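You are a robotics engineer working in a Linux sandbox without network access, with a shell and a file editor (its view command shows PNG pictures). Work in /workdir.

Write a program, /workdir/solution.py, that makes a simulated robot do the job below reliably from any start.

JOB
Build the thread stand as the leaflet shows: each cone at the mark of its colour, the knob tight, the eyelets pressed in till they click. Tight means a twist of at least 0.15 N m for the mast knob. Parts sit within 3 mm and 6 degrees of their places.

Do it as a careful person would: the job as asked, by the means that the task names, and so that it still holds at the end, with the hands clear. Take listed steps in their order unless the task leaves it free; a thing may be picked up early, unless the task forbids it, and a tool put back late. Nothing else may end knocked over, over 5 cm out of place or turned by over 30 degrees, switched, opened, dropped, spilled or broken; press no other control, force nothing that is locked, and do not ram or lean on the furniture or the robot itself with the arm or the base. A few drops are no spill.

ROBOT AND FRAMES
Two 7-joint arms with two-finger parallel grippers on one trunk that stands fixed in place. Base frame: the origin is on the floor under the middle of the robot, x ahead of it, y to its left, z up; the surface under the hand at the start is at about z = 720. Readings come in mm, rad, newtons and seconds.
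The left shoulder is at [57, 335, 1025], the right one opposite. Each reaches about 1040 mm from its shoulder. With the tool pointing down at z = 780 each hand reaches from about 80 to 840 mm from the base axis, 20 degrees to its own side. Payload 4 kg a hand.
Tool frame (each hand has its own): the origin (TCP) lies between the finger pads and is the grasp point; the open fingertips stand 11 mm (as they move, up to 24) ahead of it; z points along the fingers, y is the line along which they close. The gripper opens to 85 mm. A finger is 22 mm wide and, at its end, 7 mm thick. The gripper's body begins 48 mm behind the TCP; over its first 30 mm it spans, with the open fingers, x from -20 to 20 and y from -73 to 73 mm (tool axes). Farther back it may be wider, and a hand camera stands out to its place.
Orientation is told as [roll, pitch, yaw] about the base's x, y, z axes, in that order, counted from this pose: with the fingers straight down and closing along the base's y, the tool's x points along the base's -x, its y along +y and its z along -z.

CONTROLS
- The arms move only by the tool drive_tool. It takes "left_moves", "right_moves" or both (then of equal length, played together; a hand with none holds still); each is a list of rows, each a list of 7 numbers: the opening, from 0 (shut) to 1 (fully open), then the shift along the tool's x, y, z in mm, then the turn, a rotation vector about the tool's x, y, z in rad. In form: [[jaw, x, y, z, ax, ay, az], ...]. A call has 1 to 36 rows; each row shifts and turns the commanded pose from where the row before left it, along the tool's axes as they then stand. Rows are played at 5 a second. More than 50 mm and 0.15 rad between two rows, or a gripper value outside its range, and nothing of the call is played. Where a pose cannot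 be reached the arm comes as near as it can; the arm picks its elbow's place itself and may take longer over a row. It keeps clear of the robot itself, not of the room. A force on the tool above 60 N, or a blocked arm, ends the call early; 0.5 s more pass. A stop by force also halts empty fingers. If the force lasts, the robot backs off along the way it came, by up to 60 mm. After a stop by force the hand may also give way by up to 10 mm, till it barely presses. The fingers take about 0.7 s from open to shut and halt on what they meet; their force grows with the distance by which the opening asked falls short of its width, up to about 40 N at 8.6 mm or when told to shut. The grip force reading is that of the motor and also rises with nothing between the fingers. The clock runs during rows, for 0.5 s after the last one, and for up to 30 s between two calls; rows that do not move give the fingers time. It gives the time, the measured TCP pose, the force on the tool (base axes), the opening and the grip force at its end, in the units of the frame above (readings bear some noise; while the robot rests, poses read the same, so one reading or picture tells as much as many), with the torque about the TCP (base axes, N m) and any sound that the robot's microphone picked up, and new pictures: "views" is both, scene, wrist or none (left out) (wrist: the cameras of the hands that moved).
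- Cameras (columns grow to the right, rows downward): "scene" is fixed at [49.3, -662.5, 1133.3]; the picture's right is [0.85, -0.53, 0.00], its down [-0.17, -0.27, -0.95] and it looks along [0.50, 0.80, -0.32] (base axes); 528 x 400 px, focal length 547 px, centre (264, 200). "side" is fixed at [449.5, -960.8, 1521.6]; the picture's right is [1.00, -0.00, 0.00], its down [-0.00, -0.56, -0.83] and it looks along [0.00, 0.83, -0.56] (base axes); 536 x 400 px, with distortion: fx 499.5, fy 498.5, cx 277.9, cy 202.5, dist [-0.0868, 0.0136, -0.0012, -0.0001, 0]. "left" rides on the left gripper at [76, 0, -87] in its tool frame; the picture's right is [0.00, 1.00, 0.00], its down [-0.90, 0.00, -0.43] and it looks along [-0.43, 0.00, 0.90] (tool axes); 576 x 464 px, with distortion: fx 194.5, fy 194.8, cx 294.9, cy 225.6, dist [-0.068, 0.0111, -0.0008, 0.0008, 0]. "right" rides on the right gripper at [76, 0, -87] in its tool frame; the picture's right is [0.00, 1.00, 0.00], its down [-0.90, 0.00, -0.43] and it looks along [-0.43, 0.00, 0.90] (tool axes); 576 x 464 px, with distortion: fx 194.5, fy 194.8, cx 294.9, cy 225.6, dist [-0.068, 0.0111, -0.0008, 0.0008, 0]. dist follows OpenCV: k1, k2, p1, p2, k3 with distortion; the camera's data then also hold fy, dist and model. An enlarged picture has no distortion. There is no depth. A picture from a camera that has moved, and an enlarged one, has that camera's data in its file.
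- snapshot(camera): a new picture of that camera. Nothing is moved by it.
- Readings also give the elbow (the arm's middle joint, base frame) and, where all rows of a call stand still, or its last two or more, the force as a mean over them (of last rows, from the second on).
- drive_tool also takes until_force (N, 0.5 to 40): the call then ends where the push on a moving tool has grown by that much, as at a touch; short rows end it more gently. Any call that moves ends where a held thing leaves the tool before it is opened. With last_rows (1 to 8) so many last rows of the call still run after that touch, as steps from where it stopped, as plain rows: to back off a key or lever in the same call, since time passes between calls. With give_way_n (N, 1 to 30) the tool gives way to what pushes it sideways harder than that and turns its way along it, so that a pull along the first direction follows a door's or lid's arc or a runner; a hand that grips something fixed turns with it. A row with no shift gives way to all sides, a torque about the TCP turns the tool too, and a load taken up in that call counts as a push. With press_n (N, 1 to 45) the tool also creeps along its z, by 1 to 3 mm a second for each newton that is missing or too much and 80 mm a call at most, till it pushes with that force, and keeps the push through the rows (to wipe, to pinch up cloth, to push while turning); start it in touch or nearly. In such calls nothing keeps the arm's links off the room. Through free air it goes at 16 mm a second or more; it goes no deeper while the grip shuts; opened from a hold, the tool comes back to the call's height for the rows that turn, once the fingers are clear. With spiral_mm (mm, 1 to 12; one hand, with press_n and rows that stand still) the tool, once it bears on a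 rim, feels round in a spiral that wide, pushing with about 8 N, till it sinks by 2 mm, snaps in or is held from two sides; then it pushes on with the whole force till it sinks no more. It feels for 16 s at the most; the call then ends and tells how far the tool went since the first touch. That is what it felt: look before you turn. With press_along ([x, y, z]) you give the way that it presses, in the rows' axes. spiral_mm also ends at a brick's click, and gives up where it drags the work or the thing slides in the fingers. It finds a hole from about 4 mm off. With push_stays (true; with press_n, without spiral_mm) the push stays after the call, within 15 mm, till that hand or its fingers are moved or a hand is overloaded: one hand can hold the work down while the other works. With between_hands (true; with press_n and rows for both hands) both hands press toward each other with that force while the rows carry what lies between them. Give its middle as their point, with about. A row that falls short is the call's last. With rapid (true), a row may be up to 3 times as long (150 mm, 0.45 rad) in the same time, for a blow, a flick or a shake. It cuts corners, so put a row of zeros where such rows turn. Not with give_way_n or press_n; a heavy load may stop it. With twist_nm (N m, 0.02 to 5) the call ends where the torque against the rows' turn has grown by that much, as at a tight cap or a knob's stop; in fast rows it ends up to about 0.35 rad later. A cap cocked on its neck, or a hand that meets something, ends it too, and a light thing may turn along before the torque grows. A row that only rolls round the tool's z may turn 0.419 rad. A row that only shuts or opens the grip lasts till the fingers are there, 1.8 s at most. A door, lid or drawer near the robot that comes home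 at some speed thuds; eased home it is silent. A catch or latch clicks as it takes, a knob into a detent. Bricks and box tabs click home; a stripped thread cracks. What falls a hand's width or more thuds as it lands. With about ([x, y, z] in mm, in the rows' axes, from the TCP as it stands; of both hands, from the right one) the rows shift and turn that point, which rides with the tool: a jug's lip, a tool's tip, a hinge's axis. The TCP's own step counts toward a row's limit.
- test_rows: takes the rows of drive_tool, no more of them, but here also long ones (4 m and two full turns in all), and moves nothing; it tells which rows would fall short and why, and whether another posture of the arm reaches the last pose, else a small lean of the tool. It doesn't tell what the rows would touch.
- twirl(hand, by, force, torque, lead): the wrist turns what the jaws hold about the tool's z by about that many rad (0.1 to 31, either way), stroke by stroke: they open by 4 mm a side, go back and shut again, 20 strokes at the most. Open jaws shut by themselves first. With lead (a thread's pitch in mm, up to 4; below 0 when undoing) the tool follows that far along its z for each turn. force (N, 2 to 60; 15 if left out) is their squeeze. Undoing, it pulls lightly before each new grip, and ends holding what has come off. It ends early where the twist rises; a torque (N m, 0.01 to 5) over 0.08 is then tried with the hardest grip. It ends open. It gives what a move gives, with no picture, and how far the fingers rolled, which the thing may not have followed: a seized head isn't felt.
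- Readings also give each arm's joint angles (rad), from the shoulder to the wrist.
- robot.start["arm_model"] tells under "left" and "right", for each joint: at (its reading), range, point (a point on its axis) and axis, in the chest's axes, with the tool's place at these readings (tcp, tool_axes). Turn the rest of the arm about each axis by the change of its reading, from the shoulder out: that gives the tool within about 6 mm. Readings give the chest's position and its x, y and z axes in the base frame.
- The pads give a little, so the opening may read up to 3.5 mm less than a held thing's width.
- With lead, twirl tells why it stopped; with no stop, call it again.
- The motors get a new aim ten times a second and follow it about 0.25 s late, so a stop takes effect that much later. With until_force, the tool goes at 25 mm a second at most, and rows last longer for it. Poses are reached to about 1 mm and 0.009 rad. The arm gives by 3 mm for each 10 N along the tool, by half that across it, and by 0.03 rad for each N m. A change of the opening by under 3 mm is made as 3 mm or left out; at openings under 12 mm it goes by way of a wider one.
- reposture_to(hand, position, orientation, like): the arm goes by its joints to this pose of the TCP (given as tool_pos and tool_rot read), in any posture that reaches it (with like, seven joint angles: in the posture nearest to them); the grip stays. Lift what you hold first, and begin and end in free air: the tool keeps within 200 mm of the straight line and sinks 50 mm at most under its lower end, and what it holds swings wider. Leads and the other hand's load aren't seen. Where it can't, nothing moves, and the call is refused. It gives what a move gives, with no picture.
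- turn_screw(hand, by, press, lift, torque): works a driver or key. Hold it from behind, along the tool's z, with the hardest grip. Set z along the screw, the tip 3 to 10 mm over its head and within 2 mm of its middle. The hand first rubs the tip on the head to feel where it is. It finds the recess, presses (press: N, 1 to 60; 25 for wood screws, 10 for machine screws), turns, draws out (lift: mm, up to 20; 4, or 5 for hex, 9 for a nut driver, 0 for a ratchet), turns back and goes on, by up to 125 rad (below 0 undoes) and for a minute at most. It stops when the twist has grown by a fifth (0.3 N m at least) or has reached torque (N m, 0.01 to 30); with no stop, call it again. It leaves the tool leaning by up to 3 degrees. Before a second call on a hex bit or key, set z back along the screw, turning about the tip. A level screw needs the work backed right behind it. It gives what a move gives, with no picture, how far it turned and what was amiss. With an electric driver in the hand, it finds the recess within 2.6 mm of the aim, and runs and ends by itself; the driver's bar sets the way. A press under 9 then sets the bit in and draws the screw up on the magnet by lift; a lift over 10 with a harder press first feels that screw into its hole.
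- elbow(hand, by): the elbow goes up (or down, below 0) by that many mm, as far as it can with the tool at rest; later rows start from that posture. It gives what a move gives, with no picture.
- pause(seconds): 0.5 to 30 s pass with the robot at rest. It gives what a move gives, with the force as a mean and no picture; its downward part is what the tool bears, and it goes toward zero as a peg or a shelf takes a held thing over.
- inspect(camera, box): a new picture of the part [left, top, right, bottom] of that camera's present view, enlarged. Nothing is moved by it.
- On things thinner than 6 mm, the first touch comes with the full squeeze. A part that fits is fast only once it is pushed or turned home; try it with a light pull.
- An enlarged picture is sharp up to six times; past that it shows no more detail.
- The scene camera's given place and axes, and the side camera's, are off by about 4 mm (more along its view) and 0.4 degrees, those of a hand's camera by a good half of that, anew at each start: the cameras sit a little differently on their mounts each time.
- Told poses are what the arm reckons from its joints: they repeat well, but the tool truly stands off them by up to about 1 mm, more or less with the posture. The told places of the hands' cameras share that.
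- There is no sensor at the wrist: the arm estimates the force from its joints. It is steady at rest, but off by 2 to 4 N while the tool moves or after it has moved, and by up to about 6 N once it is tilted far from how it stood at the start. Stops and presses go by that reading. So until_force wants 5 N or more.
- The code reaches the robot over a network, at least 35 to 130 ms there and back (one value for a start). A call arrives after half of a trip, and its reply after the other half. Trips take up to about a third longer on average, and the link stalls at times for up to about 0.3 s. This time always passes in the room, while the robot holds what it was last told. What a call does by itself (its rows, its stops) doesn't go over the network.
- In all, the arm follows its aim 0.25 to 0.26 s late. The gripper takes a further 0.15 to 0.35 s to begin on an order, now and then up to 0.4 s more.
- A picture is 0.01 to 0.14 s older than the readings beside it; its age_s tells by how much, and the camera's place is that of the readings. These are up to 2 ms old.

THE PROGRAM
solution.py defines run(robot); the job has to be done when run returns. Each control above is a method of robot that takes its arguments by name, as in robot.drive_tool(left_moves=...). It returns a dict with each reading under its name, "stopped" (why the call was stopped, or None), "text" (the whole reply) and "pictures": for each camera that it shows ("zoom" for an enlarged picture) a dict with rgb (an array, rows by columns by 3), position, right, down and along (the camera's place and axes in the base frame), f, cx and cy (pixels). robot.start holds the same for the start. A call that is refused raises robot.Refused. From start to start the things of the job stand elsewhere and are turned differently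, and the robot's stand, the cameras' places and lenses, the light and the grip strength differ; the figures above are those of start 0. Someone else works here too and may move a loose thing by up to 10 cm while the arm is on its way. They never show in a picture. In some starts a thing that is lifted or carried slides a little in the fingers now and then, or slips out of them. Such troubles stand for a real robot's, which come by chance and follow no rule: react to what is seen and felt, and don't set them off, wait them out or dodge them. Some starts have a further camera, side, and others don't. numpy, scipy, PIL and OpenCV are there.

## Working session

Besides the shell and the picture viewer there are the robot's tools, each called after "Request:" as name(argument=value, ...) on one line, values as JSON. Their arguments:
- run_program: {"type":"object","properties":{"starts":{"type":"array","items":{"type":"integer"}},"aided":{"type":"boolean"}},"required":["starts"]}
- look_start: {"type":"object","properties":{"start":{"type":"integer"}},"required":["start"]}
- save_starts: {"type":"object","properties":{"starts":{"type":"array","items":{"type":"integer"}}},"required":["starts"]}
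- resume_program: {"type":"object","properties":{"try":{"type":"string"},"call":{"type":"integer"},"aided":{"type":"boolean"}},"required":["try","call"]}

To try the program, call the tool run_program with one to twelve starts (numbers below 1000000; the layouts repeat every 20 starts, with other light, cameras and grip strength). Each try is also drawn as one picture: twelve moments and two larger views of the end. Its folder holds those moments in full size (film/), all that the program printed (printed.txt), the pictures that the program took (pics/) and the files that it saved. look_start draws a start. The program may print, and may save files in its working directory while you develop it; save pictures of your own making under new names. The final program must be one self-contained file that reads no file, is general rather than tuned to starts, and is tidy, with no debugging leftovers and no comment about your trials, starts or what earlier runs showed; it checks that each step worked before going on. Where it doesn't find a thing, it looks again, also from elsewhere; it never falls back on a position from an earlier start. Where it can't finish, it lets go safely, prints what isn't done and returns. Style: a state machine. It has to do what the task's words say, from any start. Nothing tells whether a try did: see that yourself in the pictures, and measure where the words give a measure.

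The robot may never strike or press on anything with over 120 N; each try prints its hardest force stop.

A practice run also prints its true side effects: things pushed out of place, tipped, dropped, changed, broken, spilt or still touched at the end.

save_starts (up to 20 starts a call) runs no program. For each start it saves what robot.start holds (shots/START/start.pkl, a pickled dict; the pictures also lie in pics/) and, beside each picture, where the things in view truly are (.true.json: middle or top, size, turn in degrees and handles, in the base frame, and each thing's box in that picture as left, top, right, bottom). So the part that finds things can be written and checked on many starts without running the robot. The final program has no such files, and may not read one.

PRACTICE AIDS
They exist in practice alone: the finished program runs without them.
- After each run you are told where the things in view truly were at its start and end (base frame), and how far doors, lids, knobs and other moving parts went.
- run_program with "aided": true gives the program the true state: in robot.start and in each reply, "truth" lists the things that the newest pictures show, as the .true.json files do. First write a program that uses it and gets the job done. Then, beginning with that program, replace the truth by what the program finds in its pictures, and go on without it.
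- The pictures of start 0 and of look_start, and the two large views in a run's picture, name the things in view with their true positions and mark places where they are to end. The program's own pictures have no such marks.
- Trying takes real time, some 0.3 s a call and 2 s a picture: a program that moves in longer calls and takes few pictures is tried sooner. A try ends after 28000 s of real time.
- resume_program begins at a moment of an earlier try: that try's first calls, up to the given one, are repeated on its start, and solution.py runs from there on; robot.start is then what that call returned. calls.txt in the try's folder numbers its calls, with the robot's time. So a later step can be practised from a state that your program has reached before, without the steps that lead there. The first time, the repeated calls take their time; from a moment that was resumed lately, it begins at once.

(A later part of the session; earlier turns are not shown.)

```bash
cd /workdir; cat > solution.py <<'E'
import numpy as np
def run(robot):
    for cam,box in [('scene',[220,80,440,270]),('scene',[260,90,350,180]),('scene',[330,100,430,190]),('scene',[230,150,330,240]),('scene',[300,170,400,260]),('scene',[180,190,350,330]),('scene',[60,150,230,330]),('left',[100,215,360,390]),('left',[140,50,300,220]),('right',[240,40,420,220]),('side',[200,130,340,320])]:
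        r=robot.inspect(camera=cam,box=box)
        p=r['pictures']['zoom']
        print({a:(b.shape if a=='rgb' else b) for a,b in p.items()}, r['time_s'] if 'time_s' in r else None)
        print(r['text'])
    print(r.keys())
E
python3 - <<'E'
import json,glob
for s in range(20):
    T={}
    print('start',s)
    seen=[]
    for f in glob.glob(f'/workdir/shots/{s}/pics/*.true.json'):
        for t in json.load(open(f))['things']:
            k=(t['name'],tuple(t['centre']))
            if k not in seen:
                seen.append(k); T[k]=t
    for k in sorted(T):
        t=T[k]; print('  ',t['name'],t['centre'],t['size'],t['yaw'],t['tilt'],t['foot_top_z'],{a:b for a,b in t.items() if a not in('name','centre','size','yaw','tilt','foot_top_z','box')})
E
```

```text
start 0
   blue thread cone [445.0, 383.0, 774.0] [54.0, 54.0, 108.0] -111.0 0 [720.0, 828.0] {}
   cone holder [252.0, 234.0, 740.0] [34.0, 34.0, 40.0] 179.0 0 [720.0, 760.0] {}
   cone holder [356.0, -166.0, 740.0] [34.0, 34.0, 40.0] -139.0 0 [720.0, 760.0] {}
   cone holder [697.0, -138.0, 740.0] [34.0, 34.0, 40.0] -81.0 0 [720.0, 760.0] {}
   guide arm [344.0, 130.0, 730.0] [184.0, 78.0, 20.0] 78.0 0 [720.0, 740.0] {}
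   lower mast [476.0, -90.0, 787.0] [12.0, 12.0, 120.0] -94.0 0 [727.0, 847.0] {}
   mast coupler [355.0, -22.0, 752.0] [23.0, 23.0, 64.0] 27.0 0 [720.0, 784.0] {}
   mast knob [434.0, -202.0, 727.0] [28.0, 27.0, 15.0] 111.0 0 [720.0, 735.0] {}
   red thread cone [535.0, 371.0, 774.0] [54.0, 54.0, 108.0] -94.0 0 [720.0, 828.0] {}
   rubber pad [255.0, 331.0, 724.0] [54.0, 54.0, 9.0] 74.0 0 [720.0, 729.0] {}
   rubber pad [341.0, 389.0, 724.0] [54.0, 54.0, 9.0] 94.0 0 [720.0, 729.0] {}
   rubber pad [363.0, 288.0, 724.0] [54.0, 54.0, 9.0] -96.0 0 [720.0, 729.0] {}
   thread eyelet [365.0, -82.0, 752.0] [16.0, 16.0, 19.0] -94.0 0 [743.0, 762.0] {}
   thread stand base [490.0, 108.0, 762.0] [240.0, 118.0, 84.0] -95.0 0 [720.0, 804.0] {}
   threaded mast [522.0, -93.0, 798.0] [12.0, 12.0, 142.0] -94.0 0 [727.0, 868.0] {}
   yellow thread cone [485.0, 288.0, 774.0] [54.0, 54.0, 108.0] -107.0 0 [720.0, 828.0] {}
start 1
   blue thread cone [552.0, 178.0, 774.0] [54.0, 54.0, 108.0] -96.0 0 [720.0, 828.0] {}
   cone holder [348.0, -64.0, 740.0] [34.0, 34.0, 40.0] 173.0 0 [720.0, 760.0] {}
   cone holder [392.0, -303.0, 740.0] [34.0, 34.0, 40.0] -111.0 0 [720.0, 760.0] {}
   cone holder [394.0, -402.0, 740.0] [34.0, 34.0, 40.0] -60.0 0 [720.0, 760.0] {}
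   guide arm [460.0, -76.0, 730.0] [184.0, 78.0, 20.0] -91.0 0 [720.0, 740.0] {}
   lower mast [580.0, -243.0, 787.0] [12.0, 12.0, 120.0] -89.0 0 [727.0, 847.0] {}
   mast coupler [547.0, -361.0, 752.0] [23.0, 23.0, 64.0] -128.0 0 [720.0, 784.0] {}
   mast knob [651.0, -354.0, 727.0] [28.0, 27.0, 15.0] -25.0 0 [720.0, 735.0] {}
   red thread cone [625.0, 190.0, 774.0] [54.0, 54.0, 108.0] -89.0 0 [720.0, 828.0] {}
   rubber pad [353.0, 12.0, 724.0] [54.0, 54.0, 9.0] 84.0 0 [720.0, 729.0] {}
   rubber pad [402.0, 162.0, 724.0] [54.0, 54.0, 9.0] -81.0 0 [720.0, 729.0] {}
   rubber pad [503.0, 94.0, 724.0] [54.0, 54.0, 9.0] -122.0 0 [720.0, 729.0] {}
   thread eyelet [468.0, -244.0, 752.0] [16.0, 16.0, 19.0] -89.0 0 [743.0, 762.0] {}
   thread stand base [588.0, -80.0, 762.0] [240.0, 118.0, 84.0] -90.0 0 [720.0, 804.0] {}
   threaded mast [626.0, -243.0, 798.0] [12.0, 12.0, 142.0] -89.0 0 [727.0, 868.0] {}
   yellow thread cone [619.0, 105.0, 774.0] [54.0, 54.0, 108.0] -92.0 0 [720.0, 828.0] {}
start 2
   blue thread cone [438.0, 163.0, 774.0] [54.0, 54.0, 108.0] -110.0 0 [720.0, 828.0] {}
   cone holder [274.0, -156.0, 740.0] [34.0, 34.0, 40.0] -126.0 0 [720.0, 760.0] {}
   cone holder [299.0, -353.0, 740.0] [34.0, 34.0, 40.0] -132.0 0 [720.0, 760.0] {}
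   cone holder [303.0, -275.0, 740.0] [34.0, 34.0, 40.0] -94.0 0 [720.0, 760.0] {}
   guide arm [362.0, -82.0, 730.0] [184.0, 78.0, 20.0] -91.0 0 [720.0, 740.0] {}
   lower mast [502.0, -300.0, 787.0] [12.0, 12.0, 120.0] -104.0 0 [727.0, 847.0] {}
   mast coupler [371.0, -213.0, 752.0] [23.0, 23.0, 64.0] -115.0 0 [720.0, 784.0] {}
   mast knob [580.0, -400.0, 727.0] [28.0, 27.0, 15.0] 26.0 0 [720.0, 735.0] {}
   red thread cone [531.0, 177.0, 774.0] [54.0, 54.0, 108.0] -93.0 0 [720.0, 828.0] {}
   rubber pad [253.0, 167.0, 724.0] [54.0, 54.0, 9.0] 23.0 0 [720.0, 729.0] {}
   rubber pad [332.0, 72.0, 724.0] [54.0, 54.0, 9.0] 126.0 0 [720.0, 729.0] {}
   rubber pad [336.0, 178.0, 724.0] [54.0, 54.0, 9.0] 177.0 0 [720.0, 729.0] {}
   thread eyelet [393.0, -274.0, 752.0] [16.0, 16.0, 19.0] -104.0 0 [743.0, 762.0] {}
   thread stand base [495.0, -74.0, 762.0] [240.0, 118.0, 84.0] -88.0 0 [720.0, 804.0] {}
   threaded mast [547.0, -311.0, 798.0] [12.0, 12.0, 142.0] -104.0 0 [727.0, 868.0] {}
   yellow thread cone [549.0, 99.0, 774.0] [54.0, 54.0, 108.0] -89.0 0 [720.0, 828.0] {}
start 3
   blue thread cone [384.0, 227.0, 774.0] [54.0, 54.0, 108.0] -109.0 0 [720.0, 828.0] {}
   cone holder [276.0, -252.0, 740.0] [34.0, 34.0, 40.0] -68.0 0 [720.0, 760.0] {}
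   cone holder [499.0, -202.0, 740.0] [34.0, 34.0, 40.0] 109.0 0 [720.0, 760.0] {}
   cone holder [565.0, -245.0, 740.0] [34.0, 34.0, 40.0] 68.0 0 [720.0, 760.0] {}
   guide arm [354.0, 75.0, 730.0] [184.0, 78.0, 20.0] -98.0 0 [720.0, 740.0] {}
   lower mast [469.0, -105.0, 787.0] [12.0, 12.0, 120.0] -95.0 0 [727.0, 847.0] {}
   mast coupler [459.0, -267.0, 752.0] [23.0, 23.0, 64.0] -135.0 0 [720.0, 784.0] {}
   mast knob [639.0, -197.0, 727.0] [28.0, 27.0, 15.0] 47.0 0 [720.0, 735.0] {}
   red thread cone [646.0, 343.0, 774.0] [54.0, 54.0, 108.0] 115.0 0 [720.0, 828.0] {}
   rubber pad [248.0, 120.0, 724.0] [54.0, 54.0, 9.0] -38.0 0 [720.0, 729.0] {}
   rubber pad [280.0, 234.0, 724.0] [54.0, 54.0, 9.0] -2.0 0 [720.0, 729.0] {}
   rubber pad [292.0, 322.0, 724.0] [54.0, 54.0, 9.0] -120.0 0 [720.0, 729.0] {}
   thread eyelet [357.0, -95.0, 752.0] [16.0, 16.0, 19.0] -95.0 0 [743.0, 762.0] {}
   thread stand base [498.0, 72.0, 762.0] [240.0, 118.0, 84.0] -90.0 0 [720.0, 804.0] {}
   threaded mast [515.0, -109.0, 798.0] [12.0, 12.0, 142.0] -95.0 0 [727.0, 868.0] {}
   yellow thread cone [498.0, 269.0, 774.0] [54.0, 54.0, 108.0] -113.0 0 [720.0, 828.0] {}
start 4
   blue thread cone [502.0, 215.0, 774.0] [54.0, 54.0, 108.0] -97.0 0 [720.0, 828.0] {}
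   cone holder [315.0, -168.0, 740.0] [34.0, 34.0, 40.0] -152.0 0 [720.0, 760.0] {}
   cone holder [438.0, -358.0, 740.0] [34.0, 34.0, 40.0] -24.0 0 [720.0, 760.0] {}
   cone holder [764.0, -309.0, 740.0] [34.0, 34.0, 40.0] -96.0 0 [720.0, 760.0] {}
   guide arm [390.0, 16.0, 730.0] [184.0, 78.0, 20.0] -101.0 0 [720.0, 740.0] {}
   lower mast [495.0, -235.0, 787.0] [12.0, 12.0, 120.0] -77.0 0 [727.0, 847.0] {}
   mast coupler [442.0, -434.0, 752.0] [23.0, 23.0, 64.0] 176.0 0 [720.0, 784.0] {}
   mast knob [568.0, -329.0, 727.0] [28.0, 27.0, 15.0] -41.0 0 [720.0, 735.0] {}
   red thread cone [582.0, 232.0, 774.0] [54.0, 54.0, 108.0] -90.0 0 [720.0, 828.0] {}
   rubber pad [280.0, 9.0, 724.0] [54.0, 54.0, 9.0] 109.0 0 [720.0, 729.0] {}
   rubber pad [313.0, 226.0, 724.0] [54.0, 54.0, 9.0] -119.0 0 [720.0, 729.0] {}
   rubber pad [420.0, 179.0, 724.0] [54.0, 54.0, 9.0] 3.0 0 [720.0, 729.0] {}
   thread eyelet [386.0, -260.0, 752.0] [16.0, 16.0, 19.0] -77.0 0 [743.0, 762.0] {}
   thread stand base [540.0, -36.0, 762.0] [240.0, 118.0, 84.0] -88.0 0 [720.0, 804.0] {}
   threaded mast [540.0, -225.0, 798.0] [12.0, 12.0, 142.0] -77.0 0 [727.0, 868.0] {}
   yellow thread cone [581.0, 151.0, 774.0] [54.0, 54.0, 108.0] -85.0 0 [720.0, 828.0] {}
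start 5
   blue thread cone [407.0, 322.0, 774.0] [54.0, 54.0, 108.0] -117.0 0 [720.0, 828.0] {}
   cone holder [266.0, 52.0, 740.0] [34.0, 34.0, 40.0] 178.0 0 [720.0, 760.0] {}
   cone holder [325.0, -254.0, 740.0] [34.0, 34.0, 40.0] -104.0 0 [720.0, 760.0] {}
   cone holder [618.0, -262.0, 740.0] [34.0, 34.0, 40.0] 120.0 0 [720.0, 760.0] {}
   guide arm [362.0, 97.0, 730.0] [184.0, 78.0, 20.0] -83.0 0 [720.0, 740.0] {}
   lower mast [486.0, -108.0, 787.0] [12.0, 12.0, 120.0] -87.0 0 [727.0, 847.0] {}
   mast coupler [337.0, -27.0, 752.0] [23.0, 23.0, 64.0] 96.0 0 [720.0, 784.0] {}
   mast knob [490.0, -256.0, 727.0] [28.0, 27.0, 15.0] -78.0 0 [720.0, 735.0] {}
   red thread cone [716.0, 332.0, 774.0] [54.0, 54.0, 108.0] 133.0 0 [720.0, 828.0] {}
   rubber pad [280.0, 248.0, 724.0] [54.0, 54.0, 9.0] -118.0 0 [720.0, 729.0] {}
   rubber pad [295.0, -143.0, 724.0] [54.0, 54.0, 9.0] -16.0 0 [720.0, 729.0] {}
   rubber pad [367.0, 240.0, 724.0] [54.0, 54.0, 9.0] -90.0 0 [720.0, 729.0] {}
   thread eyelet [375.0, -114.0, 752.0] [16.0, 16.0, 19.0] -87.0 0 [743.0, 762.0] {}
   thread stand base [500.0, 80.0, 762.0] [240.0, 118.0, 84.0] -87.0 0 [720.0, 804.0] {}
   threaded mast [532.0, -105.0, 798.0] [12.0, 12.0, 142.0] -87.0 0 [727.0, 868.0] {}
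   yellow thread cone [526.0, 274.0, 774.0] [54.0, 54.0, 108.0] -92.0 0 [720.0, 828.0] {}
start 6
   blue thread cone [428.0, 354.0, 774.0] [54.0, 54.0, 108.0] -75.0 0 [720.0, 828.0] {}
   cone holder [332.0, -108.0, 740.0] [34.0, 34.0, 40.0] 66.0 0 [720.0, 760.0] {}
   cone holder [498.0, -202.0, 740.0] [34.0, 34.0, 40.0] -18.0 0 [720.0, 760.0] {}
   cone holder [578.0, -151.0, 740.0] [34.0, 34.0, 40.0] 176.0 0 [720.0, 760.0] {}
   guide arm [404.0, 122.0, 730.0] [184.0, 78.0, 20.0] -87.0 0 [720.0, 740.0] {}
   lower mast [543.0, -42.0, 787.0] [12.0, 12.0, 120.0] -91.0 0 [727.0, 847.0] {}
   mast coupler [373.0, -213.0, 752.0] [23.0, 23.0, 64.0] -41.0 0 [720.0, 784.0] {}
   mast knob [619.0, -222.0, 727.0] [28.0, 27.0, 15.0] -175.0 0 [720.0, 735.0] {}
   red thread cone [586.0, 388.0, 774.0] [54.0, 54.0, 108.0] -98.0 0 [720.0, 828.0] {}
   rubber pad [312.0, 47.0, 724.0] [54.0, 54.0, 9.0] 171.0 0 [720.0, 729.0] {}
   rubber pad [331.0, 354.0, 724.0] [54.0, 54.0, 9.0] 149.0 0 [720.0, 729.0] {}
   rubber pad [384.0, 265.0, 724.0] [54.0, 54.0, 9.0] 163.0 0 [720.0, 729.0] {}
   thread eyelet [431.0, -40.0, 752.0] [16.0, 16.0, 19.0] -91.0 0 [743.0, 762.0] {}
   thread stand base [525.0, 133.0, 762.0] [240.0, 118.0, 84.0] -89.0 0 [720.0, 804.0] {}
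   threaded mast [589.0, -43.0, 798.0] [12.0, 12.0, 142.0] -91.0 0 [727.0, 868.0] {}
   yellow thread cone [551.0, 310.0, 774.0] [54.0, 54.0, 108.0] -87.0 0 [720.0, 828.0] {}
start 7
   blue thread cone [454.0, 309.0, 774.0] [54.0, 54.0, 108.0] -106.0 0 [720.0, 828.0] {}
   cone holder [266.0, -116.0, 740.0] [34.0, 34.0, 40.0] -18.0 0 [720.0, 760.0] {}
   cone holder [316.0, -266.0, 740.0] [34.0, 34.0, 40.0] -1.0 0 [720.0, 760.0] {}
   cone holder [604.0, -238.0, 740.0] [34.0, 34.0, 40.0] -153.0 0 [720.0, 760.0] {}
   guide arm [358.0, 68.0, 730.0] [184.0, 78.0, 20.0] -87.0 0 [720.0, 740.0] {}
   lower mast [468.0, -125.0, 787.0] [12.0, 12.0, 120.0] -96.0 0 [727.0, 847.0] {}
   mast coupler [235.0, 17.0, 752.0] [23.0, 23.0, 64.0] -38.0 0 [720.0, 784.0] {}
   mast knob [576.0, -295.0, 727.0] [28.0, 27.0, 15.0] 12.0 0 [720.0, 735.0] {}
   red thread cone [434.0, 231.0, 774.0] [54.0, 54.0, 108.0] -84.0 0 [720.0, 828.0] {}
   rubber pad [249.0, 310.0, 724.0] [54.0, 54.0, 9.0] -44.0 0 [720.0, 729.0] {}
   rubber pad [259.0, 181.0, 724.0] [54.0, 54.0, 9.0] 22.0 0 [720.0, 729.0] {}
   rubber pad [353.0, 280.0, 724.0] [54.0, 54.0, 9.0] -84.0 0 [720.0, 729.0] {}
   thread eyelet [357.0, -113.0, 752.0] [16.0, 16.0, 19.0] -96.0 0 [743.0, 762.0] {}
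   thread stand base [486.0, 56.0, 762.0] [240.0, 118.0, 84.0] -91.0 0 [720.0, 804.0] {}
   threaded mast [514.0, -130.0, 798.0] [12.0, 12.0, 142.0] -96.0 0 [727.0, 868.0] {}
   yellow thread cone [543.0, 266.0, 774.0] [54.0, 54.0, 108.0] -96.0 0 [720.0, 828.0] {}
start 8
   blue thread cone [446.0, 224.0, 774.0] [54.0, 54.0, 108.0] -112.0 0 [720.0, 828.0] {}
   cone holder [261.0, -316.0, 740.0] [34.0, 34.0, 40.0] -111.0 0 [720.0, 760.0] {}
   cone holder [273.0, -47.0, 740.0] [34.0, 34.0, 40.0] 3.0 0 [720.0, 760.0] {}
   cone holder [434.0, -274.0, 740.0] [34.0, 34.0, 40.0] 107.0 0 [720.0, 760.0] {}
   guide arm [367.0, 48.0, 730.0] [184.0, 78.0, 20.0] -81.0 0 [720.0, 740.0] {}
   lower mast [416.0, -166.0, 787.0] [12.0, 12.0, 120.0] -87.0 0 [727.0, 847.0] {}
   mast coupler [327.0, -275.0, 752.0] [23.0, 23.0, 64.0] -17.0 0 [720.0, 784.0] {}
   mast knob [557.0, -302.0, 727.0] [28.0, 27.0, 15.0] 20.0 0 [720.0, 735.0] {}
   red thread cone [537.0, 272.0, 774.0] [54.0, 54.0, 108.0] -100.0 0 [720.0, 828.0] {}
   rubber pad [251.0, 100.0, 724.0] [54.0, 54.0, 9.0] -174.0 0 [720.0, 729.0] {}
   rubber pad [292.0, 212.0, 724.0] [54.0, 54.0, 9.0] -71.0 0 [720.0, 729.0] {}
   rubber pad [368.0, 290.0, 724.0] [54.0, 54.0, 9.0] 180.0 0 [720.0, 729.0] {}
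   thread eyelet [305.0, -173.0, 752.0] [16.0, 16.0, 19.0] -87.0 0 [743.0, 762.0] {}
   thread stand base [506.0, 22.0, 762.0] [240.0, 118.0, 84.0] -96.0 0 [720.0, 804.0] {}
   threaded mast [462.0, -164.0, 798.0] [12.0, 12.0, 142.0] -87.0 0 [727.0, 868.0] {}
   yellow thread cone [532.0, 197.0, 774.0] [54.0, 54.0, 108.0] -90.0 0 [720.0, 828.0] {}
start 9
   blue thread cone [585.0, 336.0, 774.0] [54.0, 54.0, 108.0] -90.0 0 [720.0, 828.0] {}
   cone holder [315.0, -17.0, 740.0] [34.0, 34.0, 40.0] 172.0 0 [720.0, 760.0] {}
   cone holder [397.0, -239.0, 740.0] [34.0, 34.0, 40.0] -84.0 0 [720.0, 760.0] {}
   cone holder [544.0, -266.0, 740.0] [34.0, 34.0, 40.0] 88.0 0 [720.0, 760.0] {}
   guide arm [412.0, 42.0, 730.0] [184.0, 78.0, 20.0] -88.0 0 [720.0, 740.0] {}
   lower mast [524.0, -110.0, 787.0] [12.0, 12.0, 120.0] -90.0 0 [727.0, 847.0] {}
   mast coupler [611.0, -250.0, 752.0] [23.0, 23.0, 64.0] -95.0 0 [720.0, 784.0] {}
   mast knob [598.0, -189.0, 727.0] [28.0, 27.0, 15.0] 84.0 0 [720.0, 735.0] {}
   red thread cone [716.0, 344.0, 774.0] [54.0, 54.0, 108.0] -7.0 0 [720.0, 828.0] {}
   rubber pad [311.0, 79.0, 724.0] [54.0, 54.0, 9.0] -121.0 0 [720.0, 729.0] {}
   rubber pad [317.0, 189.0, 724.0] [54.0, 54.0, 9.0] 81.0 0 [720.0, 729.0] {}
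   rubber pad [408.0, 284.0, 724.0] [54.0, 54.0, 9.0] -129.0 0 [720.0, 729.0] {}
   thread eyelet [412.0, -110.0, 752.0] [16.0, 16.0, 19.0] -90.0 0 [743.0, 762.0] {}
   thread stand base [553.0, 60.0, 762.0] [240.0, 118.0, 84.0] -91.0 0 [720.0, 804.0] {}
   threaded mast [570.0, -110.0, 798.0] [12.0, 12.0, 142.0] -90.0 0 [727.0, 868.0] {}
   yellow thread cone [509.0, 244.0, 774.0] [54.0, 54.0, 108.0] -117.0 0 [720.0, 828.0] {}
start 10
   blue thread cone [607.0, 283.0, 774.0] [54.0, 54.0, 108.0] -102.0 0 [720.0, 828.0] {}
   cone holder [426.0, -237.0, 740.0] [34.0, 34.0, 40.0] -101.0 0 [720.0, 760.0] {}
   cone holder [504.0, -236.0, 740.0] [34.0, 34.0, 40.0] 133.0 0 [720.0, 760.0] {}
   cone holder [640.0, -248.0, 740.0] [34.0, 34.0, 40.0] -65.0 0 [720.0, 760.0] {}
   guide arm [503.0, 30.0, 730.0] [184.0, 78.0, 20.0] -88.0 0 [720.0, 740.0] {}
   lower mast [606.0, -139.0, 787.0] [12.0, 12.0, 120.0] -101.0 0 [727.0, 847.0] {}
   mast coupler [746.0, -285.0, 752.0] [23.0, 23.0, 64.0] 39.0 0 [720.0, 784.0] {}
   mast knob [759.0, -221.0, 727.0] [28.0, 27.0, 15.0] -52.0 0 [720.0, 735.0] {}
   red thread cone [717.0, 326.0, 774.0] [54.0, 54.0, 108.0] -86.0 0 [720.0, 828.0] {}
   rubber pad [428.0, 191.0, 724.0] [54.0, 54.0, 9.0] 108.0 0 [720.0, 729.0] {}
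   rubber pad [488.0, 320.0, 724.0] [54.0, 54.0, 9.0] -83.0 0 [720.0, 729.0] {}
   rubber pad [521.0, 201.0, 724.0] [54.0, 54.0, 9.0] -56.0 0 [720.0, 729.0] {}
   thread eyelet [496.0, -118.0, 752.0] [16.0, 16.0, 19.0] -101.0 0 [743.0, 762.0] {}
   thread stand base [638.0, 70.0, 762.0] [240.0, 118.0, 84.0] -90.0 0 [720.0, 804.0] {}
   threaded mast [651.0, -147.0, 798.0] [12.0, 12.0, 142.0] -101.0 0 [727.0, 868.0] {}
   yellow thread cone [701.0, 243.0, 774.0] [54.0, 54.0, 108.0] -176.0 0 [720.0, 828.0] {}
start 11
   blue thread cone [450.0, 112.0, 774.0] [54.0, 54.0, 108.0] -81.0 0 [720.0, 828.0] {}
   cone holder [287.0, -225.0, 740.0] [34.0, 34.0, 40.0] -50.0 0 [720.0, 760.0] {}
   cone holder [307.0, -351.0, 740.0] [34.0, 34.0, 40.0] -140.0 0 [720.0, 760.0] {}
   cone holder [354.0, -452.0, 740.0] [34.0, 34.0, 40.0] 120.0 0 [720.0, 760.0] {}
   guide arm [340.0, -77.0, 730.0] [184.0, 78.0, 20.0] -91.0 0 [720.0, 740.0] {}
   lower mast [506.0, -246.0, 787.0] [12.0, 12.0, 120.0] -87.0 0 [727.0, 847.0] {}
   mast coupler [498.0, -351.0, 752.0] [23.0, 23.0, 64.0] -46.0 0 [720.0, 784.0] {}
   mast knob [560.0, -328.0, 727.0] [28.0, 27.0, 15.0] 86.0 0 [720.0, 735.0] {}
   red thread cone [557.0, 186.0, 774.0] [54.0, 54.0, 108.0] -90.0 0 [720.0, 828.0] {}
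   rubber pad [236.0, 134.0, 724.0] [54.0, 54.0, 9.0] 20.0 0 [720.0, 729.0] {}
   rubber pad [244.0, 35.0, 724.0] [54.0, 54.0, 9.0] -152.0 0 [720.0, 729.0] {}
   rubber pad [365.0, 87.0, 724.0] [54.0, 54.0, 9.0] 74.0 0 [720.0, 729.0] {}
   thread eyelet [394.0, -253.0, 752.0] [16.0, 16.0, 19.0] -87.0 0 [743.0, 762.0] {}
   thread stand base [480.0, -71.0, 762.0] [240.0, 118.0, 84.0] -90.0 0 [720.0, 804.0] {}
   threaded mast [552.0, -244.0, 798.0] [12.0, 12.0, 142.0] -87.0 0 [727.0, 868.0] {}
   yellow thread cone [553.0, 111.0, 774.0] [54.0, 54.0, 108.0] -95.0 0 [720.0, 828.0] {}
start 12
   blue thread cone [504.0, 302.0, 774.0] [54.0, 54.0, 108.0] -82.0 0 [720.0, 828.0] {}
   cone holder [356.0, -68.0, 740.0] [34.0, 34.0, 40.0] -147.0 0 [720.0, 760.0] {}
   cone holder [422.0, 7.0, 740.0] [34.0, 34.0, 40.0] 116.0 0 [720.0, 760.0] {}
   cone holder [585.0, -266.0, 740.0] [34.0, 34.0, 40.0] -18.0 0 [720.0, 760.0] {}
   guide arm [403.0, 145.0, 730.0] [184.0, 78.0, 20.0] -59.0 0 [720.0, 740.0] {}
   lower mast [586.0, -84.0, 787.0] [12.0, 12.0, 120.0] -92.0 0 [727.0, 847.0] {}
   mast coupler [516.0, -191.0, 752.0] [23.0, 23.0, 64.0] -52.0 0 [720.0, 784.0] {}
   mast knob [712.0, -167.0, 727.0] [28.0, 27.0, 15.0] 80.0 0 [720.0, 735.0] {}
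   red thread cone [612.0, 391.0, 774.0] [54.0, 54.0, 108.0] -96.0 0 [720.0, 828.0] {}
   rubber pad [405.0, 305.0, 724.0] [54.0, 54.0, 9.0] -110.0 0 [720.0, 729.0] {}
   rubber pad [459.0, 387.0, 724.0] [54.0, 54.0, 9.0] -97.0 0 [720.0, 729.0] {}
   rubber pad [759.0, 394.0, 724.0] [54.0, 54.0, 9.0] 102.0 0 [720.0, 729.0] {}
   thread eyelet [474.0, -79.0, 752.0] [16.0, 16.0, 19.0] -92.0 0 [743.0, 762.0] {}
   thread stand base [593.0, 120.0, 762.0] [240.0, 118.0, 84.0] -100.0 0 [720.0, 804.0] {}
   threaded mast [632.0, -86.0, 798.0] [12.0, 12.0, 142.0] -92.0 0 [727.0, 868.0] {}
   yellow thread cone [619.0, 301.0, 774.0] [54.0, 54.0, 108.0] -58.0 0 [720.0, 828.0] {}
start 13
   blue thread cone [468.0, 38.0, 774.0] [54.0, 54.0, 108.0] -67.0 0 [720.0, 828.0] {}
   cone holder [404.0, -274.0, 740.0] [34.0, 34.0, 40.0] 115.0 0 [720.0, 760.0] {}
   cone holder [562.0, -349.0, 740.0] [34.0, 34.0, 40.0] -20.0 0 [720.0, 760.0] {}
   cone holder [652.0, -453.0, 740.0] [34.0, 34.0, 40.0] 80.0 0 [720.0, 760.0] {}
   guide arm [410.0, -112.0, 730.0] [184.0, 78.0, 20.0] -151.0 0 [720.0, 740.0] {}
   lower mast [587.0, -273.0, 787.0] [12.0, 12.0, 120.0] -87.0 0 [727.0, 847.0] {}
   mast coupler [738.0, -370.0, 752.0] [23.0, 23.0, 64.0] 89.0 0 [720.0, 784.0] {}
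   mast knob [514.0, -432.0, 727.0] [28.0, 27.0, 15.0] 17.0 0 [720.0, 735.0] {}
   red thread cone [710.0, 188.0, 774.0] [54.0, 54.0, 108.0] -74.0 0 [720.0, 828.0] {}
   rubber pad [370.0, 52.0, 724.0] [54.0, 54.0, 9.0] 112.0 0 [720.0, 729.0] {}
   rubber pad [371.0, 161.0, 724.0] [54.0, 54.0, 9.0] -59.0 0 [720.0, 729.0] {}
   rubber pad [474.0, 151.0, 724.0] [54.0, 54.0, 9.0] -76.0 0 [720.0, 729.0] {}
   thread eyelet [475.0, -279.0, 752.0] [16.0, 16.0, 19.0] -87.0 0 [743.0, 762.0] {}
   thread stand base [596.0, -90.0, 762.0] [240.0, 118.0, 84.0] -88.0 0 [720.0, 804.0] {}
   threaded mast [633.0, -271.0, 798.0] [12.0, 12.0, 142.0] -87.0 0 [727.0, 868.0] {}
   yellow thread cone [612.0, 108.0, 774.0] [54.0, 54.0, 108.0] -65.0 0 [720.0, 828.0] {}
start 14
   blue thread cone [461.0, 225.0, 774.0] [54.0, 54.0, 108.0] -90.0 0 [720.0, 828.0] {}
   cone holder [256.0, -94.0, 740.0] [34.0, 34.0, 40.0] 34.0 0 [720.0, 760.0] {}
   cone holder [292.0, -255.0, 740.0] [34.0, 34.0, 40.0] 64.0 0 [720.0, 760.0] {}
   cone holder [573.0, -286.0, 740.0] [34.0, 34.0, 40.0] -13.0 0 [720.0, 760.0] {}
   guide arm [361.0, -36.0, 730.0] [184.0, 78.0, 20.0] -91.0 0 [720.0, 740.0] {}
   lower mast [470.0, -201.0, 787.0] [12.0, 12.0, 120.0] -88.0 0 [727.0, 847.0] {}
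   mast coupler [424.0, -321.0, 752.0] [23.0, 23.0, 64.0] 1.0 0 [720.0, 784.0] {}
   mast knob [469.0, -300.0, 727.0] [28.0, 27.0, 15.0] 23.0 0 [720.0, 735.0] {}
   red thread cone [541.0, 279.0, 774.0] [54.0, 54.0, 108.0] -100.0 0 [720.0, 828.0] {}
   rubber pad [263.0, -6.0, 724.0] [54.0, 54.0, 9.0] 50.0 0 [720.0, 729.0] {}
   rubber pad [268.0, 124.0, 724.0] [54.0, 54.0, 9.0] 49.0 0 [720.0, 729.0] {}
   rubber pad [380.0, 272.0, 724.0] [54.0, 54.0, 9.0] 10.0 0 [720.0, 729.0] {}
   thread eyelet [358.0, -205.0, 752.0] [16.0, 16.0, 19.0] -88.0 0 [743.0, 762.0] {}
   thread stand base [498.0, 14.0, 762.0] [240.0, 118.0, 84.0] -93.0 0 [720.0, 804.0] {}
   threaded mast [516.0, -199.0, 798.0] [12.0, 12.0, 142.0] -88.0 0 [727.0, 868.0] {}
   yellow thread cone [551.0, 202.0, 774.0] [54.0, 54.0, 108.0] -85.0 0 [720.0, 828.0] {}
start 15
   blue thread cone [601.0, 356.0, 774.0] [54.0, 54.0, 108.0] -97.0 0 [720.0, 828.0] {}
   cone holder [387.0, -132.0, 740.0] [34.0, 34.0, 40.0] 62.0 0 [720.0, 760.0] {}
   cone holder [414.0, 154.0, 740.0] [34.0, 34.0, 40.0] 39.0 0 [720.0, 760.0] {}
   cone holder [446.0, -120.0, 740.0] [34.0, 34.0, 40.0] 99.0 0 [720.0, 760.0] {}
   guide arm [495.0, 122.0, 730.0] [184.0, 78.0, 20.0] -91.0 0 [720.0, 740.0] {}
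   lower mast [648.0, -97.0, 787.0] [12.0, 12.0, 120.0] -101.0 0 [727.0, 847.0] {}
   mast coupler [441.0, -53.0, 752.0] [23.0, 23.0, 64.0] 26.0 0 [720.0, 784.0] {}
   mast knob [564.0, -210.0, 727.0] [28.0, 27.0, 15.0] -111.0 0 [720.0, 735.0] {}
   red thread cone [695.0, 384.0, 774.0] [54.0, 54.0, 108.0] 28.0 0 [720.0, 828.0] {}
   rubber pad [404.0, 322.0, 724.0] [54.0, 54.0, 9.0] 173.0 0 [720.0, 729.0] {}
   rubber pad [499.0, 371.0, 724.0] [54.0, 54.0, 9.0] -64.0 0 [720.0, 729.0] {}
   rubber pad [535.0, 268.0, 724.0] [54.0, 54.0, 9.0] 131.0 0 [720.0, 729.0] {}
   thread eyelet [538.0, -75.0, 752.0] [16.0, 16.0, 19.0] -101.0 0 [743.0, 762.0] {}
   thread stand base [653.0, 106.0, 762.0] [240.0, 118.0, 84.0] -88.0 0 [720.0, 804.0] {}
   threaded mast [693.0, -106.0, 798.0] [12.0, 12.0, 142.0] -101.0 0 [727.0, 868.0] {}
   yellow thread cone [700.0, 305.0, 774.0] [54.0, 54.0, 108.0] -90.0 0 [720.0, 828.0] {}
start 16
   blue thread cone [440.0, 325.0, 774.0] [54.0, 54.0, 108.0] 179.0 0 [720.0, 828.0] {}
   cone holder [253.0, -156.0, 740.0] [34.0, 34.0, 40.0] 137.0 0 [720.0, 760.0] {}
   cone holder [299.0, 229.0, 740.0] [34.0, 34.0, 40.0] -53.0 0 [720.0, 760.0] {}
   cone holder [318.0, -126.0, 740.0] [34.0, 34.0, 40.0] -149.0 0 [720.0, 760.0] {}
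   guide arm [248.0, 74.0, 730.0] [184.0, 78.0, 20.0] 62.0 0 [720.0, 740.0] {}
   lower mast [498.0, -150.0, 787.0] [12.0, 12.0, 120.0] -91.0 0 [727.0, 847.0] {}
   mast coupler [364.0, -282.0, 752.0] [23.0, 23.0, 64.0] -162.0 0 [720.0, 784.0] {}
   mast knob [613.0, -179.0, 727.0] [28.0, 27.0, 15.0] -35.0 0 [720.0, 735.0] {}
   red thread cone [524.0, 323.0, 774.0] [54.0, 54.0, 108.0] -102.0 0 [720.0, 828.0] {}
   rubber pad [247.0, 330.0, 724.0] [54.0, 54.0, 9.0] -167.0 0 [720.0, 729.0] {}
   rubber pad [333.0, 335.0, 724.0] [54.0, 54.0, 9.0] -80.0 0 [720.0, 729.0] {}
   rubber pad [367.0, 238.0, 724.0] [54.0, 54.0, 9.0] -87.0 0 [720.0, 729.0] {}
   thread eyelet [386.0, -147.0, 752.0] [16.0, 16.0, 19.0] -91.0 0 [743.0, 762.0] {}
   thread stand base [461.0, 58.0, 762.0] [240.0, 118.0, 84.0] -90.0 0 [720.0, 804.0] {}
   threaded mast [544.0, -151.0, 798.0] [12.0, 12.0, 142.0] -91.0 0 [727.0, 868.0] {}
   yellow thread cone [441.0, 249.0, 774.0] [54.0, 54.0, 108.0] -86.0 0 [720.0, 828.0] {}
start 17
   blue thread cone [450.0, 188.0, 774.0] [54.0, 54.0, 108.0] -101.0 0 [720.0, 828.0] {}
   cone holder [257.0, -241.0, 740.0] [34.0, 34.0, 40.0] 127.0 0 [720.0, 760.0] {}
   cone holder [266.0, 27.0, 740.0] [34.0, 34.0, 40.0] -15.0 0 [720.0, 760.0] {}
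   cone holder [359.0, -430.0, 740.0] [34.0, 34.0, 40.0] 56.0 0 [720.0, 760.0] {}
   guide arm [354.0, -28.0, 730.0] [184.0, 78.0, 20.0] -87.0 0 [720.0, 740.0] {}
   lower mast [488.0, -239.0, 787.0] [12.0, 12.0, 120.0] -85.0 0 [727.0, 847.0] {}
   mast coupler [385.0, -369.0, 752.0] [23.0, 23.0, 64.0] -12.0 0 [720.0, 784.0] {}
   mast knob [476.0, -314.0, 727.0] [28.0, 27.0, 15.0] -110.0 0 [720.0, 735.0] {}
   red thread cone [621.0, 234.0, 774.0] [54.0, 54.0, 108.0] 100.0 0 [720.0, 828.0] {}
   rubber pad [242.0, 146.0, 724.0] [54.0, 54.0, 9.0] 162.0 0 [720.0, 729.0] {}
   rubber pad [327.0, 220.0, 724.0] [54.0, 54.0, 9.0] -103.0 0 [720.0, 729.0] {}
   rubber pad [361.0, 138.0, 724.0] [54.0, 54.0, 9.0] -103.0 0 [720.0, 729.0] {}
   thread eyelet [376.0, -249.0, 752.0] [16.0, 16.0, 19.0] -85.0 0 [743.0, 762.0] {}
   thread stand base [475.0, -39.0, 762.0] [240.0, 118.0, 84.0] -88.0 0 [720.0, 804.0] {}
   threaded mast [533.0, -234.0, 798.0] [12.0, 12.0, 142.0] -85.0 0 [727.0, 868.0] {}
   yellow thread cone [530.0, 151.0, 774.0] [54.0, 54.0, 108.0] -82.0 0 [720.0, 828.0] {}
start 18
   blue thread cone [414.0, 174.0, 774.0] [54.0, 54.0, 108.0] 175.0 0 [720.0, 828.0] {}
   cone holder [328.0, -134.0, 740.0] [34.0, 34.0, 40.0] -161.0 0 [720.0, 760.0] {}
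   cone holder [391.0, -290.0, 740.0] [34.0, 34.0, 40.0] -77.0 0 [720.0, 760.0] {}
   cone holder [650.0, -314.0, 740.0] [34.0, 34.0, 40.0] 81.0 0 [720.0, 760.0] {}
   guide arm [412.0, 26.0, 730.0] [184.0, 78.0, 20.0] -96.0 0 [720.0, 740.0] {}
   lower mast [512.0, -204.0, 787.0] [12.0, 12.0, 120.0] -109.0 0 [727.0, 847.0] {}
   mast coupler [300.0, -48.0, 752.0] [23.0, 23.0, 64.0] 145.0 0 [720.0, 784.0] {}
   mast knob [530.0, -286.0, 727.0] [28.0, 27.0, 15.0] -110.0 0 [720.0, 735.0] {}
   red thread cone [509.0, 225.0, 774.0] [54.0, 54.0, 108.0] 98.0 0 [720.0, 828.0] {}
   rubber pad [294.0, 101.0, 724.0] [54.0, 54.0, 9.0] 71.0 0 [720.0, 729.0] {}
   rubber pad [301.0, 217.0, 724.0] [54.0, 54.0, 9.0] -31.0 0 [720.0, 729.0] {}
   rubber pad [391.0, 270.0, 724.0] [54.0, 54.0, 9.0] -95.0 0 [720.0, 729.0] {}
   thread eyelet [406.0, -167.0, 752.0] [16.0, 16.0, 19.0] -109.0 0 [743.0, 762.0] {}
   thread stand base [546.0, 20.0, 762.0] [240.0, 118.0, 84.0] -91.0 0 [720.0, 804.0] {}
   threaded mast [555.0, -219.0, 798.0] [12.0, 12.0, 142.0] -109.0 0 [727.0, 868.0] {}
   yellow thread cone [590.0, 194.0, 774.0] [54.0, 54.0, 108.0] -88.0 0 [720.0, 828.0] {}
start 19
   blue thread cone [400.0, 201.0, 774.0] [54.0, 54.0, 108.0] -92.0 0 [720.0, 828.0] {}
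   cone holder [302.0, -282.0, 740.0] [34.0, 34.0, 40.0] 177.0 0 [720.0, 760.0] {}
   cone holder [308.0, -171.0, 740.0] [34.0, 34.0, 40.0] 166.0 0 [720.0, 760.0] {}
   cone holder [323.0, 145.0, 740.0] [34.0, 34.0, 40.0] 50.0 0 [720.0, 760.0] {}
   guide arm [353.0, 9.0, 730.0] [184.0, 78.0, 20.0] -89.0 0 [720.0, 740.0] {}
   lower mast [510.0, -158.0, 787.0] [12.0, 12.0, 120.0] -92.0 0 [727.0, 847.0] {}
   mast coupler [500.0, -236.0, 752.0] [23.0, 23.0, 64.0] 30.0 0 [720.0, 784.0] {}
   mast knob [530.0, -320.0, 727.0] [28.0, 27.0, 15.0] -72.0 0 [720.0, 735.0] {}
   red thread cone [535.0, 274.0, 774.0] [54.0, 54.0, 108.0] -98.0 0 [720.0, 828.0] {}
   rubber pad [257.0, 2.0, 724.0] [54.0, 54.0, 9.0] -162.0 0 [720.0, 729.0] {}
   rubber pad [264.0, 279.0, 724.0] [54.0, 54.0, 9.0] -13.0 0 [720.0, 729.0] {}
   rubber pad [427.0, 280.0, 724.0] [54.0, 54.0, 9.0] -9.0 0 [720.0, 729.0] {}
   thread eyelet [398.0, -155.0, 752.0] [16.0, 16.0, 19.0] -92.0 0 [743.0, 762.0] {}
   thread stand base [494.0, 25.0, 762.0] [240.0, 118.0, 84.0] -95.0 0 [720.0, 804.0] {}
   threaded mast [556.0, -160.0, 798.0] [12.0, 12.0, 142.0] -92.0 0 [727.0, 868.0] {}
   yellow thread cone [498.0, 194.0, 774.0] [54.0, 54.0, 108.0] -93.0 0 [720.0, 828.0] {}
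```

Request:
run_program(starts=[0], aided=true)

```text
start 0: the program ran to its end; ended at 1 s after 11 calls; force stops 0; side effects: none; picture: runs/002_start0/film.png
truly, at the start (base frame, mm): thread stand base middle [490.0, 108.0, 762.0], turned -95.0 degrees; rubber pad middle [341.0, 389.0, 724.0], turned 94.0 degrees; cone holder middle [356.0, -166.0, 740.0], turned -139.0 degrees; blue thread cone middle [445.0, 383.0, 774.0], turned -111.0 degrees; rubber pad middle [363.0, 288.0, 724.0], turned -96.0 degrees; cone holder middle [252.0, 234.0, 740.0], turned 179.0 degrees; red thread cone middle [535.0, 371.0, 774.0], turned -94.0 degrees; rubber pad middle [255.0, 331.0, 724.0], turned 74.0 degrees; cone holder middle [697.0, -138.0, 740.0], turned -81.0 degrees; yellow thread cone middle [485.0, 288.0, 774.0], turned -107.0 degrees; lower mast middle [476.0, -90.0, 787.0], turned -94.0 degrees; mast coupler middle [355.0, -22.0, 752.0], turned 27.0 degrees; threaded mast middle [522.0, -93.0, 798.0], turned -94.0 degrees; guide arm middle [344.0, 130.0, 730.0], turned 78.0 degrees; mast knob middle [434.0, -202.0, 727.0], turned 111.0 degrees; thread eyelet middle [365.0, -82.0, 752.0], turned -94.0 degrees
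truly, at the end (base frame, mm): thread stand base middle [490.0, 108.0, 762.0], turned -95.0 degrees; rubber pad middle [341.0, 389.0, 724.0], turned 94.0 degrees; cone holder middle [356.0, -166.0, 740.0], turned -139.0 degrees; blue thread cone middle [445.0, 383.0, 774.0], turned -111.0 degrees; rubber pad middle [363.0, 288.0, 724.0], turned -96.0 degrees; cone holder middle [252.0, 234.0, 740.0], turned 179.0 degrees; red thread cone middle [535.0, 371.0, 774.0], turned -94.0 degrees; rubber pad middle [255.0, 331.0, 724.0], turned 74.0 degrees; cone holder middle [697.0, -138.0, 740.0], turned -81.0 degrees; yellow thread cone middle [485.0, 288.0, 774.0], turned -107.0 degrees; lower mast middle [476.0, -90.0, 787.0], turned -94.0 degrees; mast coupler middle [355.0, -22.0, 752.0], turned 27.0 degrees; threaded mast middle [522.0, -93.0, 798.0], turned -94.0 degrees; guide arm middle [344.0, 130.0, 730.0], turned 78.0 degrees; mast knob middle [434.0, -202.0, 727.0], turned 111.0 degrees; thread eyelet middle [365.0, -82.0, 752.0], turned -94.0 degrees
.    ]), 'down': array([-0.1687, -0.2695, -0.9481]), 'along': array([ 0.5031,  0.8036, -0.318 ]), 'f': 2431.3, 'cx': 192.9, 'cy': 222.2, 'age_s': 0.07, 'rgb': (400, 528, 3)} None
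4.44 times; it has an f, cx and cy of its own
{'position': array([  49.3, -662.5, 1133.3]), 'right': array([ 0.8476, -0.5306,  0.    ]), 'down': array([-0.1687, -0.2695, -0.9481]), 'along': array([ 0.5031,  0.8036, -0.318 ]), 'f': 2431.3, 'cx': -118.2, 'cy': 133.3, 'age_s': 0.054, 'rgb': (400, 528, 3)} None
4.44 times; it has an f, cx and cy of its own
{'position': array([  49.3, -662.5, 1133.3]), 'right': array([ 0.8476, -0.5306,  0.    ]), 'down': array([-0.1687, -0.2695, -0.9481]), 'along': array([ 0.5031,  0.8036, -0.318 ]), 'f': 1562.9, 'cx': 261.1, 'cy': 28.6, 'age_s': 0.104, 'rgb': (400, 528, 3)} None
2.86 times; it has an f, cx and cy of its own
{'position': array([  49.3, -662.5, 1133.3]), 'right': array([ 0.8476, -0.5306,  0.    ]), 'down': array([-0.1687, -0.2695, -0.9481]), 'along': array([ 0.5031,  0.8036, -0.318 ]), 'f': 1215.6, 'cx': 528.4, 'cy': 111.1, 'age_s': 0.087, 'rgb': (400, 528, 3)} None
2.22 times; it has an f, cx and cy of its own
{'position': array([ 401.8,  259.8, 1119.1]), 'right': array([-2.3e-03,  1.0e+00, -4.0e-04]), 'down': array([0.9019, 0.0023, 0.4318]), 'along': array([ 4.318e-01,  5.000e-04, -9.020e-01]), 'f': 393.2, 'cx': 437.1, 'cy': 57.4, 'age_s': 0.047, 'rgb': (461, 576, 3)} None
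2.02 times; it has an f, cx and cy of its own
{'position': array([ 401.8,  259.9, 1119. ]), 'right': array([-2.5e-03,  1.0e+00, -5.0e-04]), 'down': array([0.9019, 0.0025, 0.4318]), 'along': array([ 4.318e-01,  6.000e-04, -9.020e-01]), 'f': 483.0, 'cx': 491.7, 'cy': 474.5, 'age_s': 0.03, 'rgb': (461, 576, 3)} None
2.48 times; it has an f, cx and cy of its own
{'position': array([ 447. , -147.9, 1097.2]), 'right': array([-0.0015,  1.    ,  0.0012]), 'down': array([9.017e-01, 8.000e-04, 4.323e-01]), 'along': array([ 0.4323,  0.0018, -0.9017]), 'f': 460.3, 'cx': 197.5, 'cy': 473.9, 'age_s': 0.045, 'rgb': (461, 576, 3)} None
2.37 times; it has an f, cx and cy of its own
{'position': array([ 449.5, -960.8, 1521.6]), 'right': array([ 1.    , -0.0041,  0.    ]), 'down': array([-0.0023, -0.5614, -0.8275]), 'along': array([ 0.0034,  0.8275, -0.5614]), 'f': 1031.8, 'cx': 284.3, 'cy': 150.3, 'age_s': 0.09, 'rgb': (396, 536, 3)} None
2.07 times; it has an f, cx and cy of its own
dict_keys(['stopped', 'text', '2.07 times; it has an f, cx and cy of its own', 'truth', 'pictures'])
```

```bash
cd /workdir; ls -R runs; cat runs/002_start0/calls.txt
```

```text
runs:
002_start0

runs/002_start0:
calls.txt
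film
film.png
pics
printed.txt
solution.py

runs/002_start0/film:
00_0s.png
01_0s.png
02_0s.png
03_0s.png
04_0s.png
05_0s.png
06_1s.png
07_1s.png
08_1s.png
09_1s.png
10_1s.png
11_1s.png

runs/002_start0/pics:
000_left.json
000_left.png
000_right.json
000_right.png
000_scene.json
000_scene.png
000_side.json
000_side.png
001_zoom.json
001_zoom.png
002_zoom.json
002_zoom.png
003_zoom.json
003_zoom.png
004_zoom.json
004_zoom.png
005_zoom.json
005_zoom.png
006_zoom.json
006_zoom.png
007_zoom.json
007_zoom.png
008_zoom.json
008_zoom.png
009_zoom.json
009_zoom.png
010_zoom.json
010_zoom.png
011_zoom.json
011_zoom.png
1 0.1 s inspect
2 0.1 s inspect
3 0.2 s inspect
4 0.2 s inspect
5 0.3 s inspect
6 0.3 s inspect
7 0.4 s inspect
8 0.4 s inspect
9 0.5 s inspect
10 0.5 s inspect
11 0.6 s inspect
```

View /workdir/runs/002_start0/film.png

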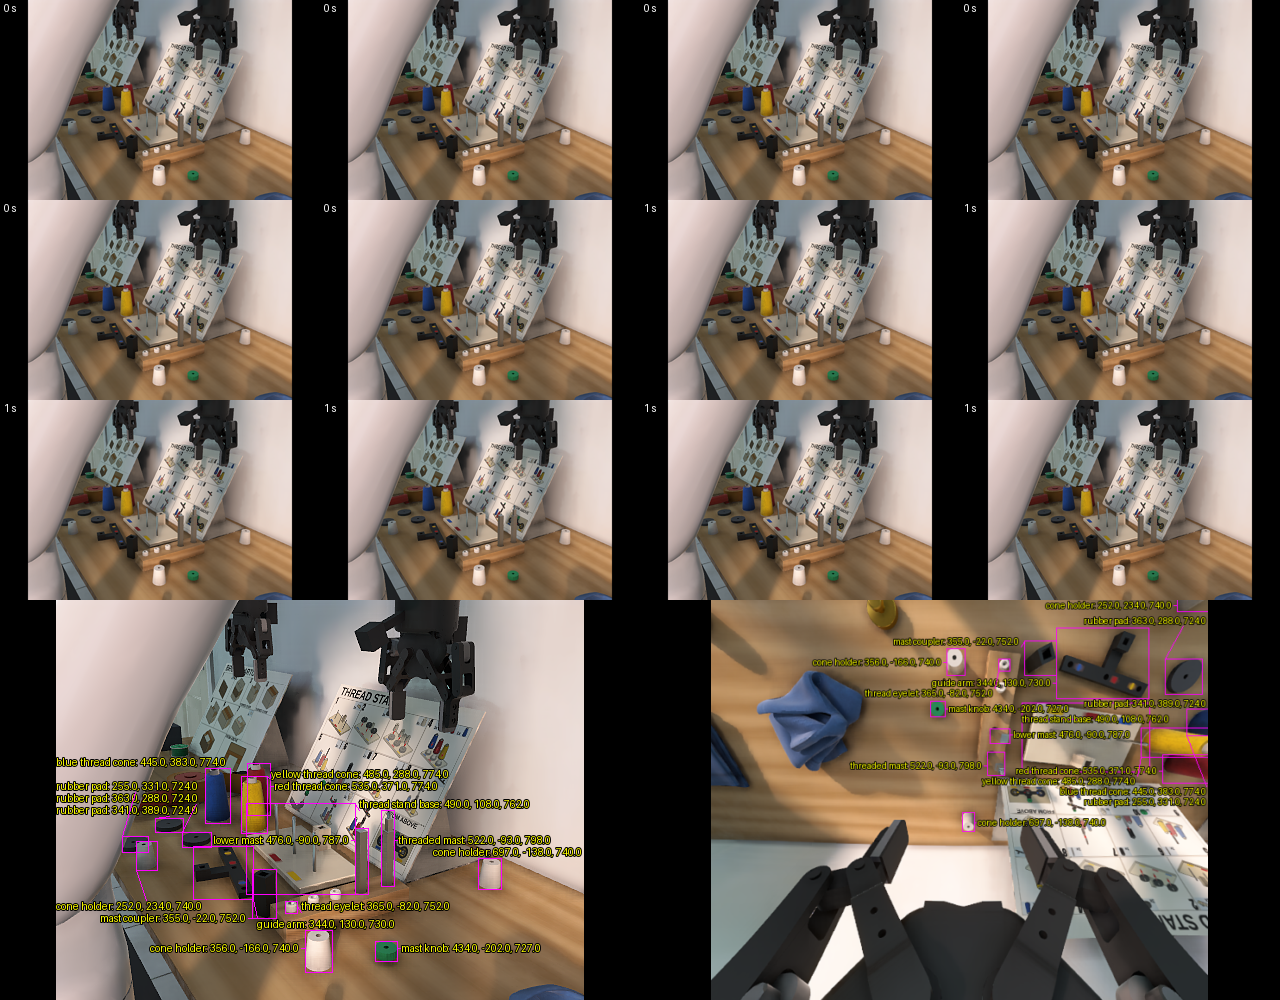

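```bash
cd /workdir; cat > mont.py <<'E'
import sys,cv2,numpy as np
def mont(files,out,cols=2,scale=1.0,label=True):
    ims=[cv2.imread(f) if isinstance(f,str) else f for f in files]
    ims=[cv2.resize(i,None,fx=scale,fy=scale,interpolation=cv2.INTER_CUBIC if scale>1 else cv2.INTER_AREA) for i in ims]
    h=max(i.shape[0] for i in ims); w=max(i.shape[1] for i in ims)
    rows=(len(ims)+cols-1)//cols
    M=np.zeros((rows*h,cols*w,3),np.uint8)
    for k,i in enumerate(ims):
        r,c=divmod(k,cols); M[r*h:r*h+i.shape[0],c*w:c*w+i.shape[1]]=i
        if label and isinstance(files[k],str):
            cv2.putText(M,'/'.join(files[k].split('/')[-3::2]),(c*w+3,r*h+14),0,0.45,(0,255,0),1)
    cv2.imwrite(out,M)
if __name__=='__main__':
    mont(sys.argv[4:],sys.argv[1],int(sys.argv[2]),float(sys.argv[3]))
E
python3 mont.py /tmp/m.png 3 1 runs/002_start0/pics/00[1-9]_zoom.png
```

```text
(no output)
```

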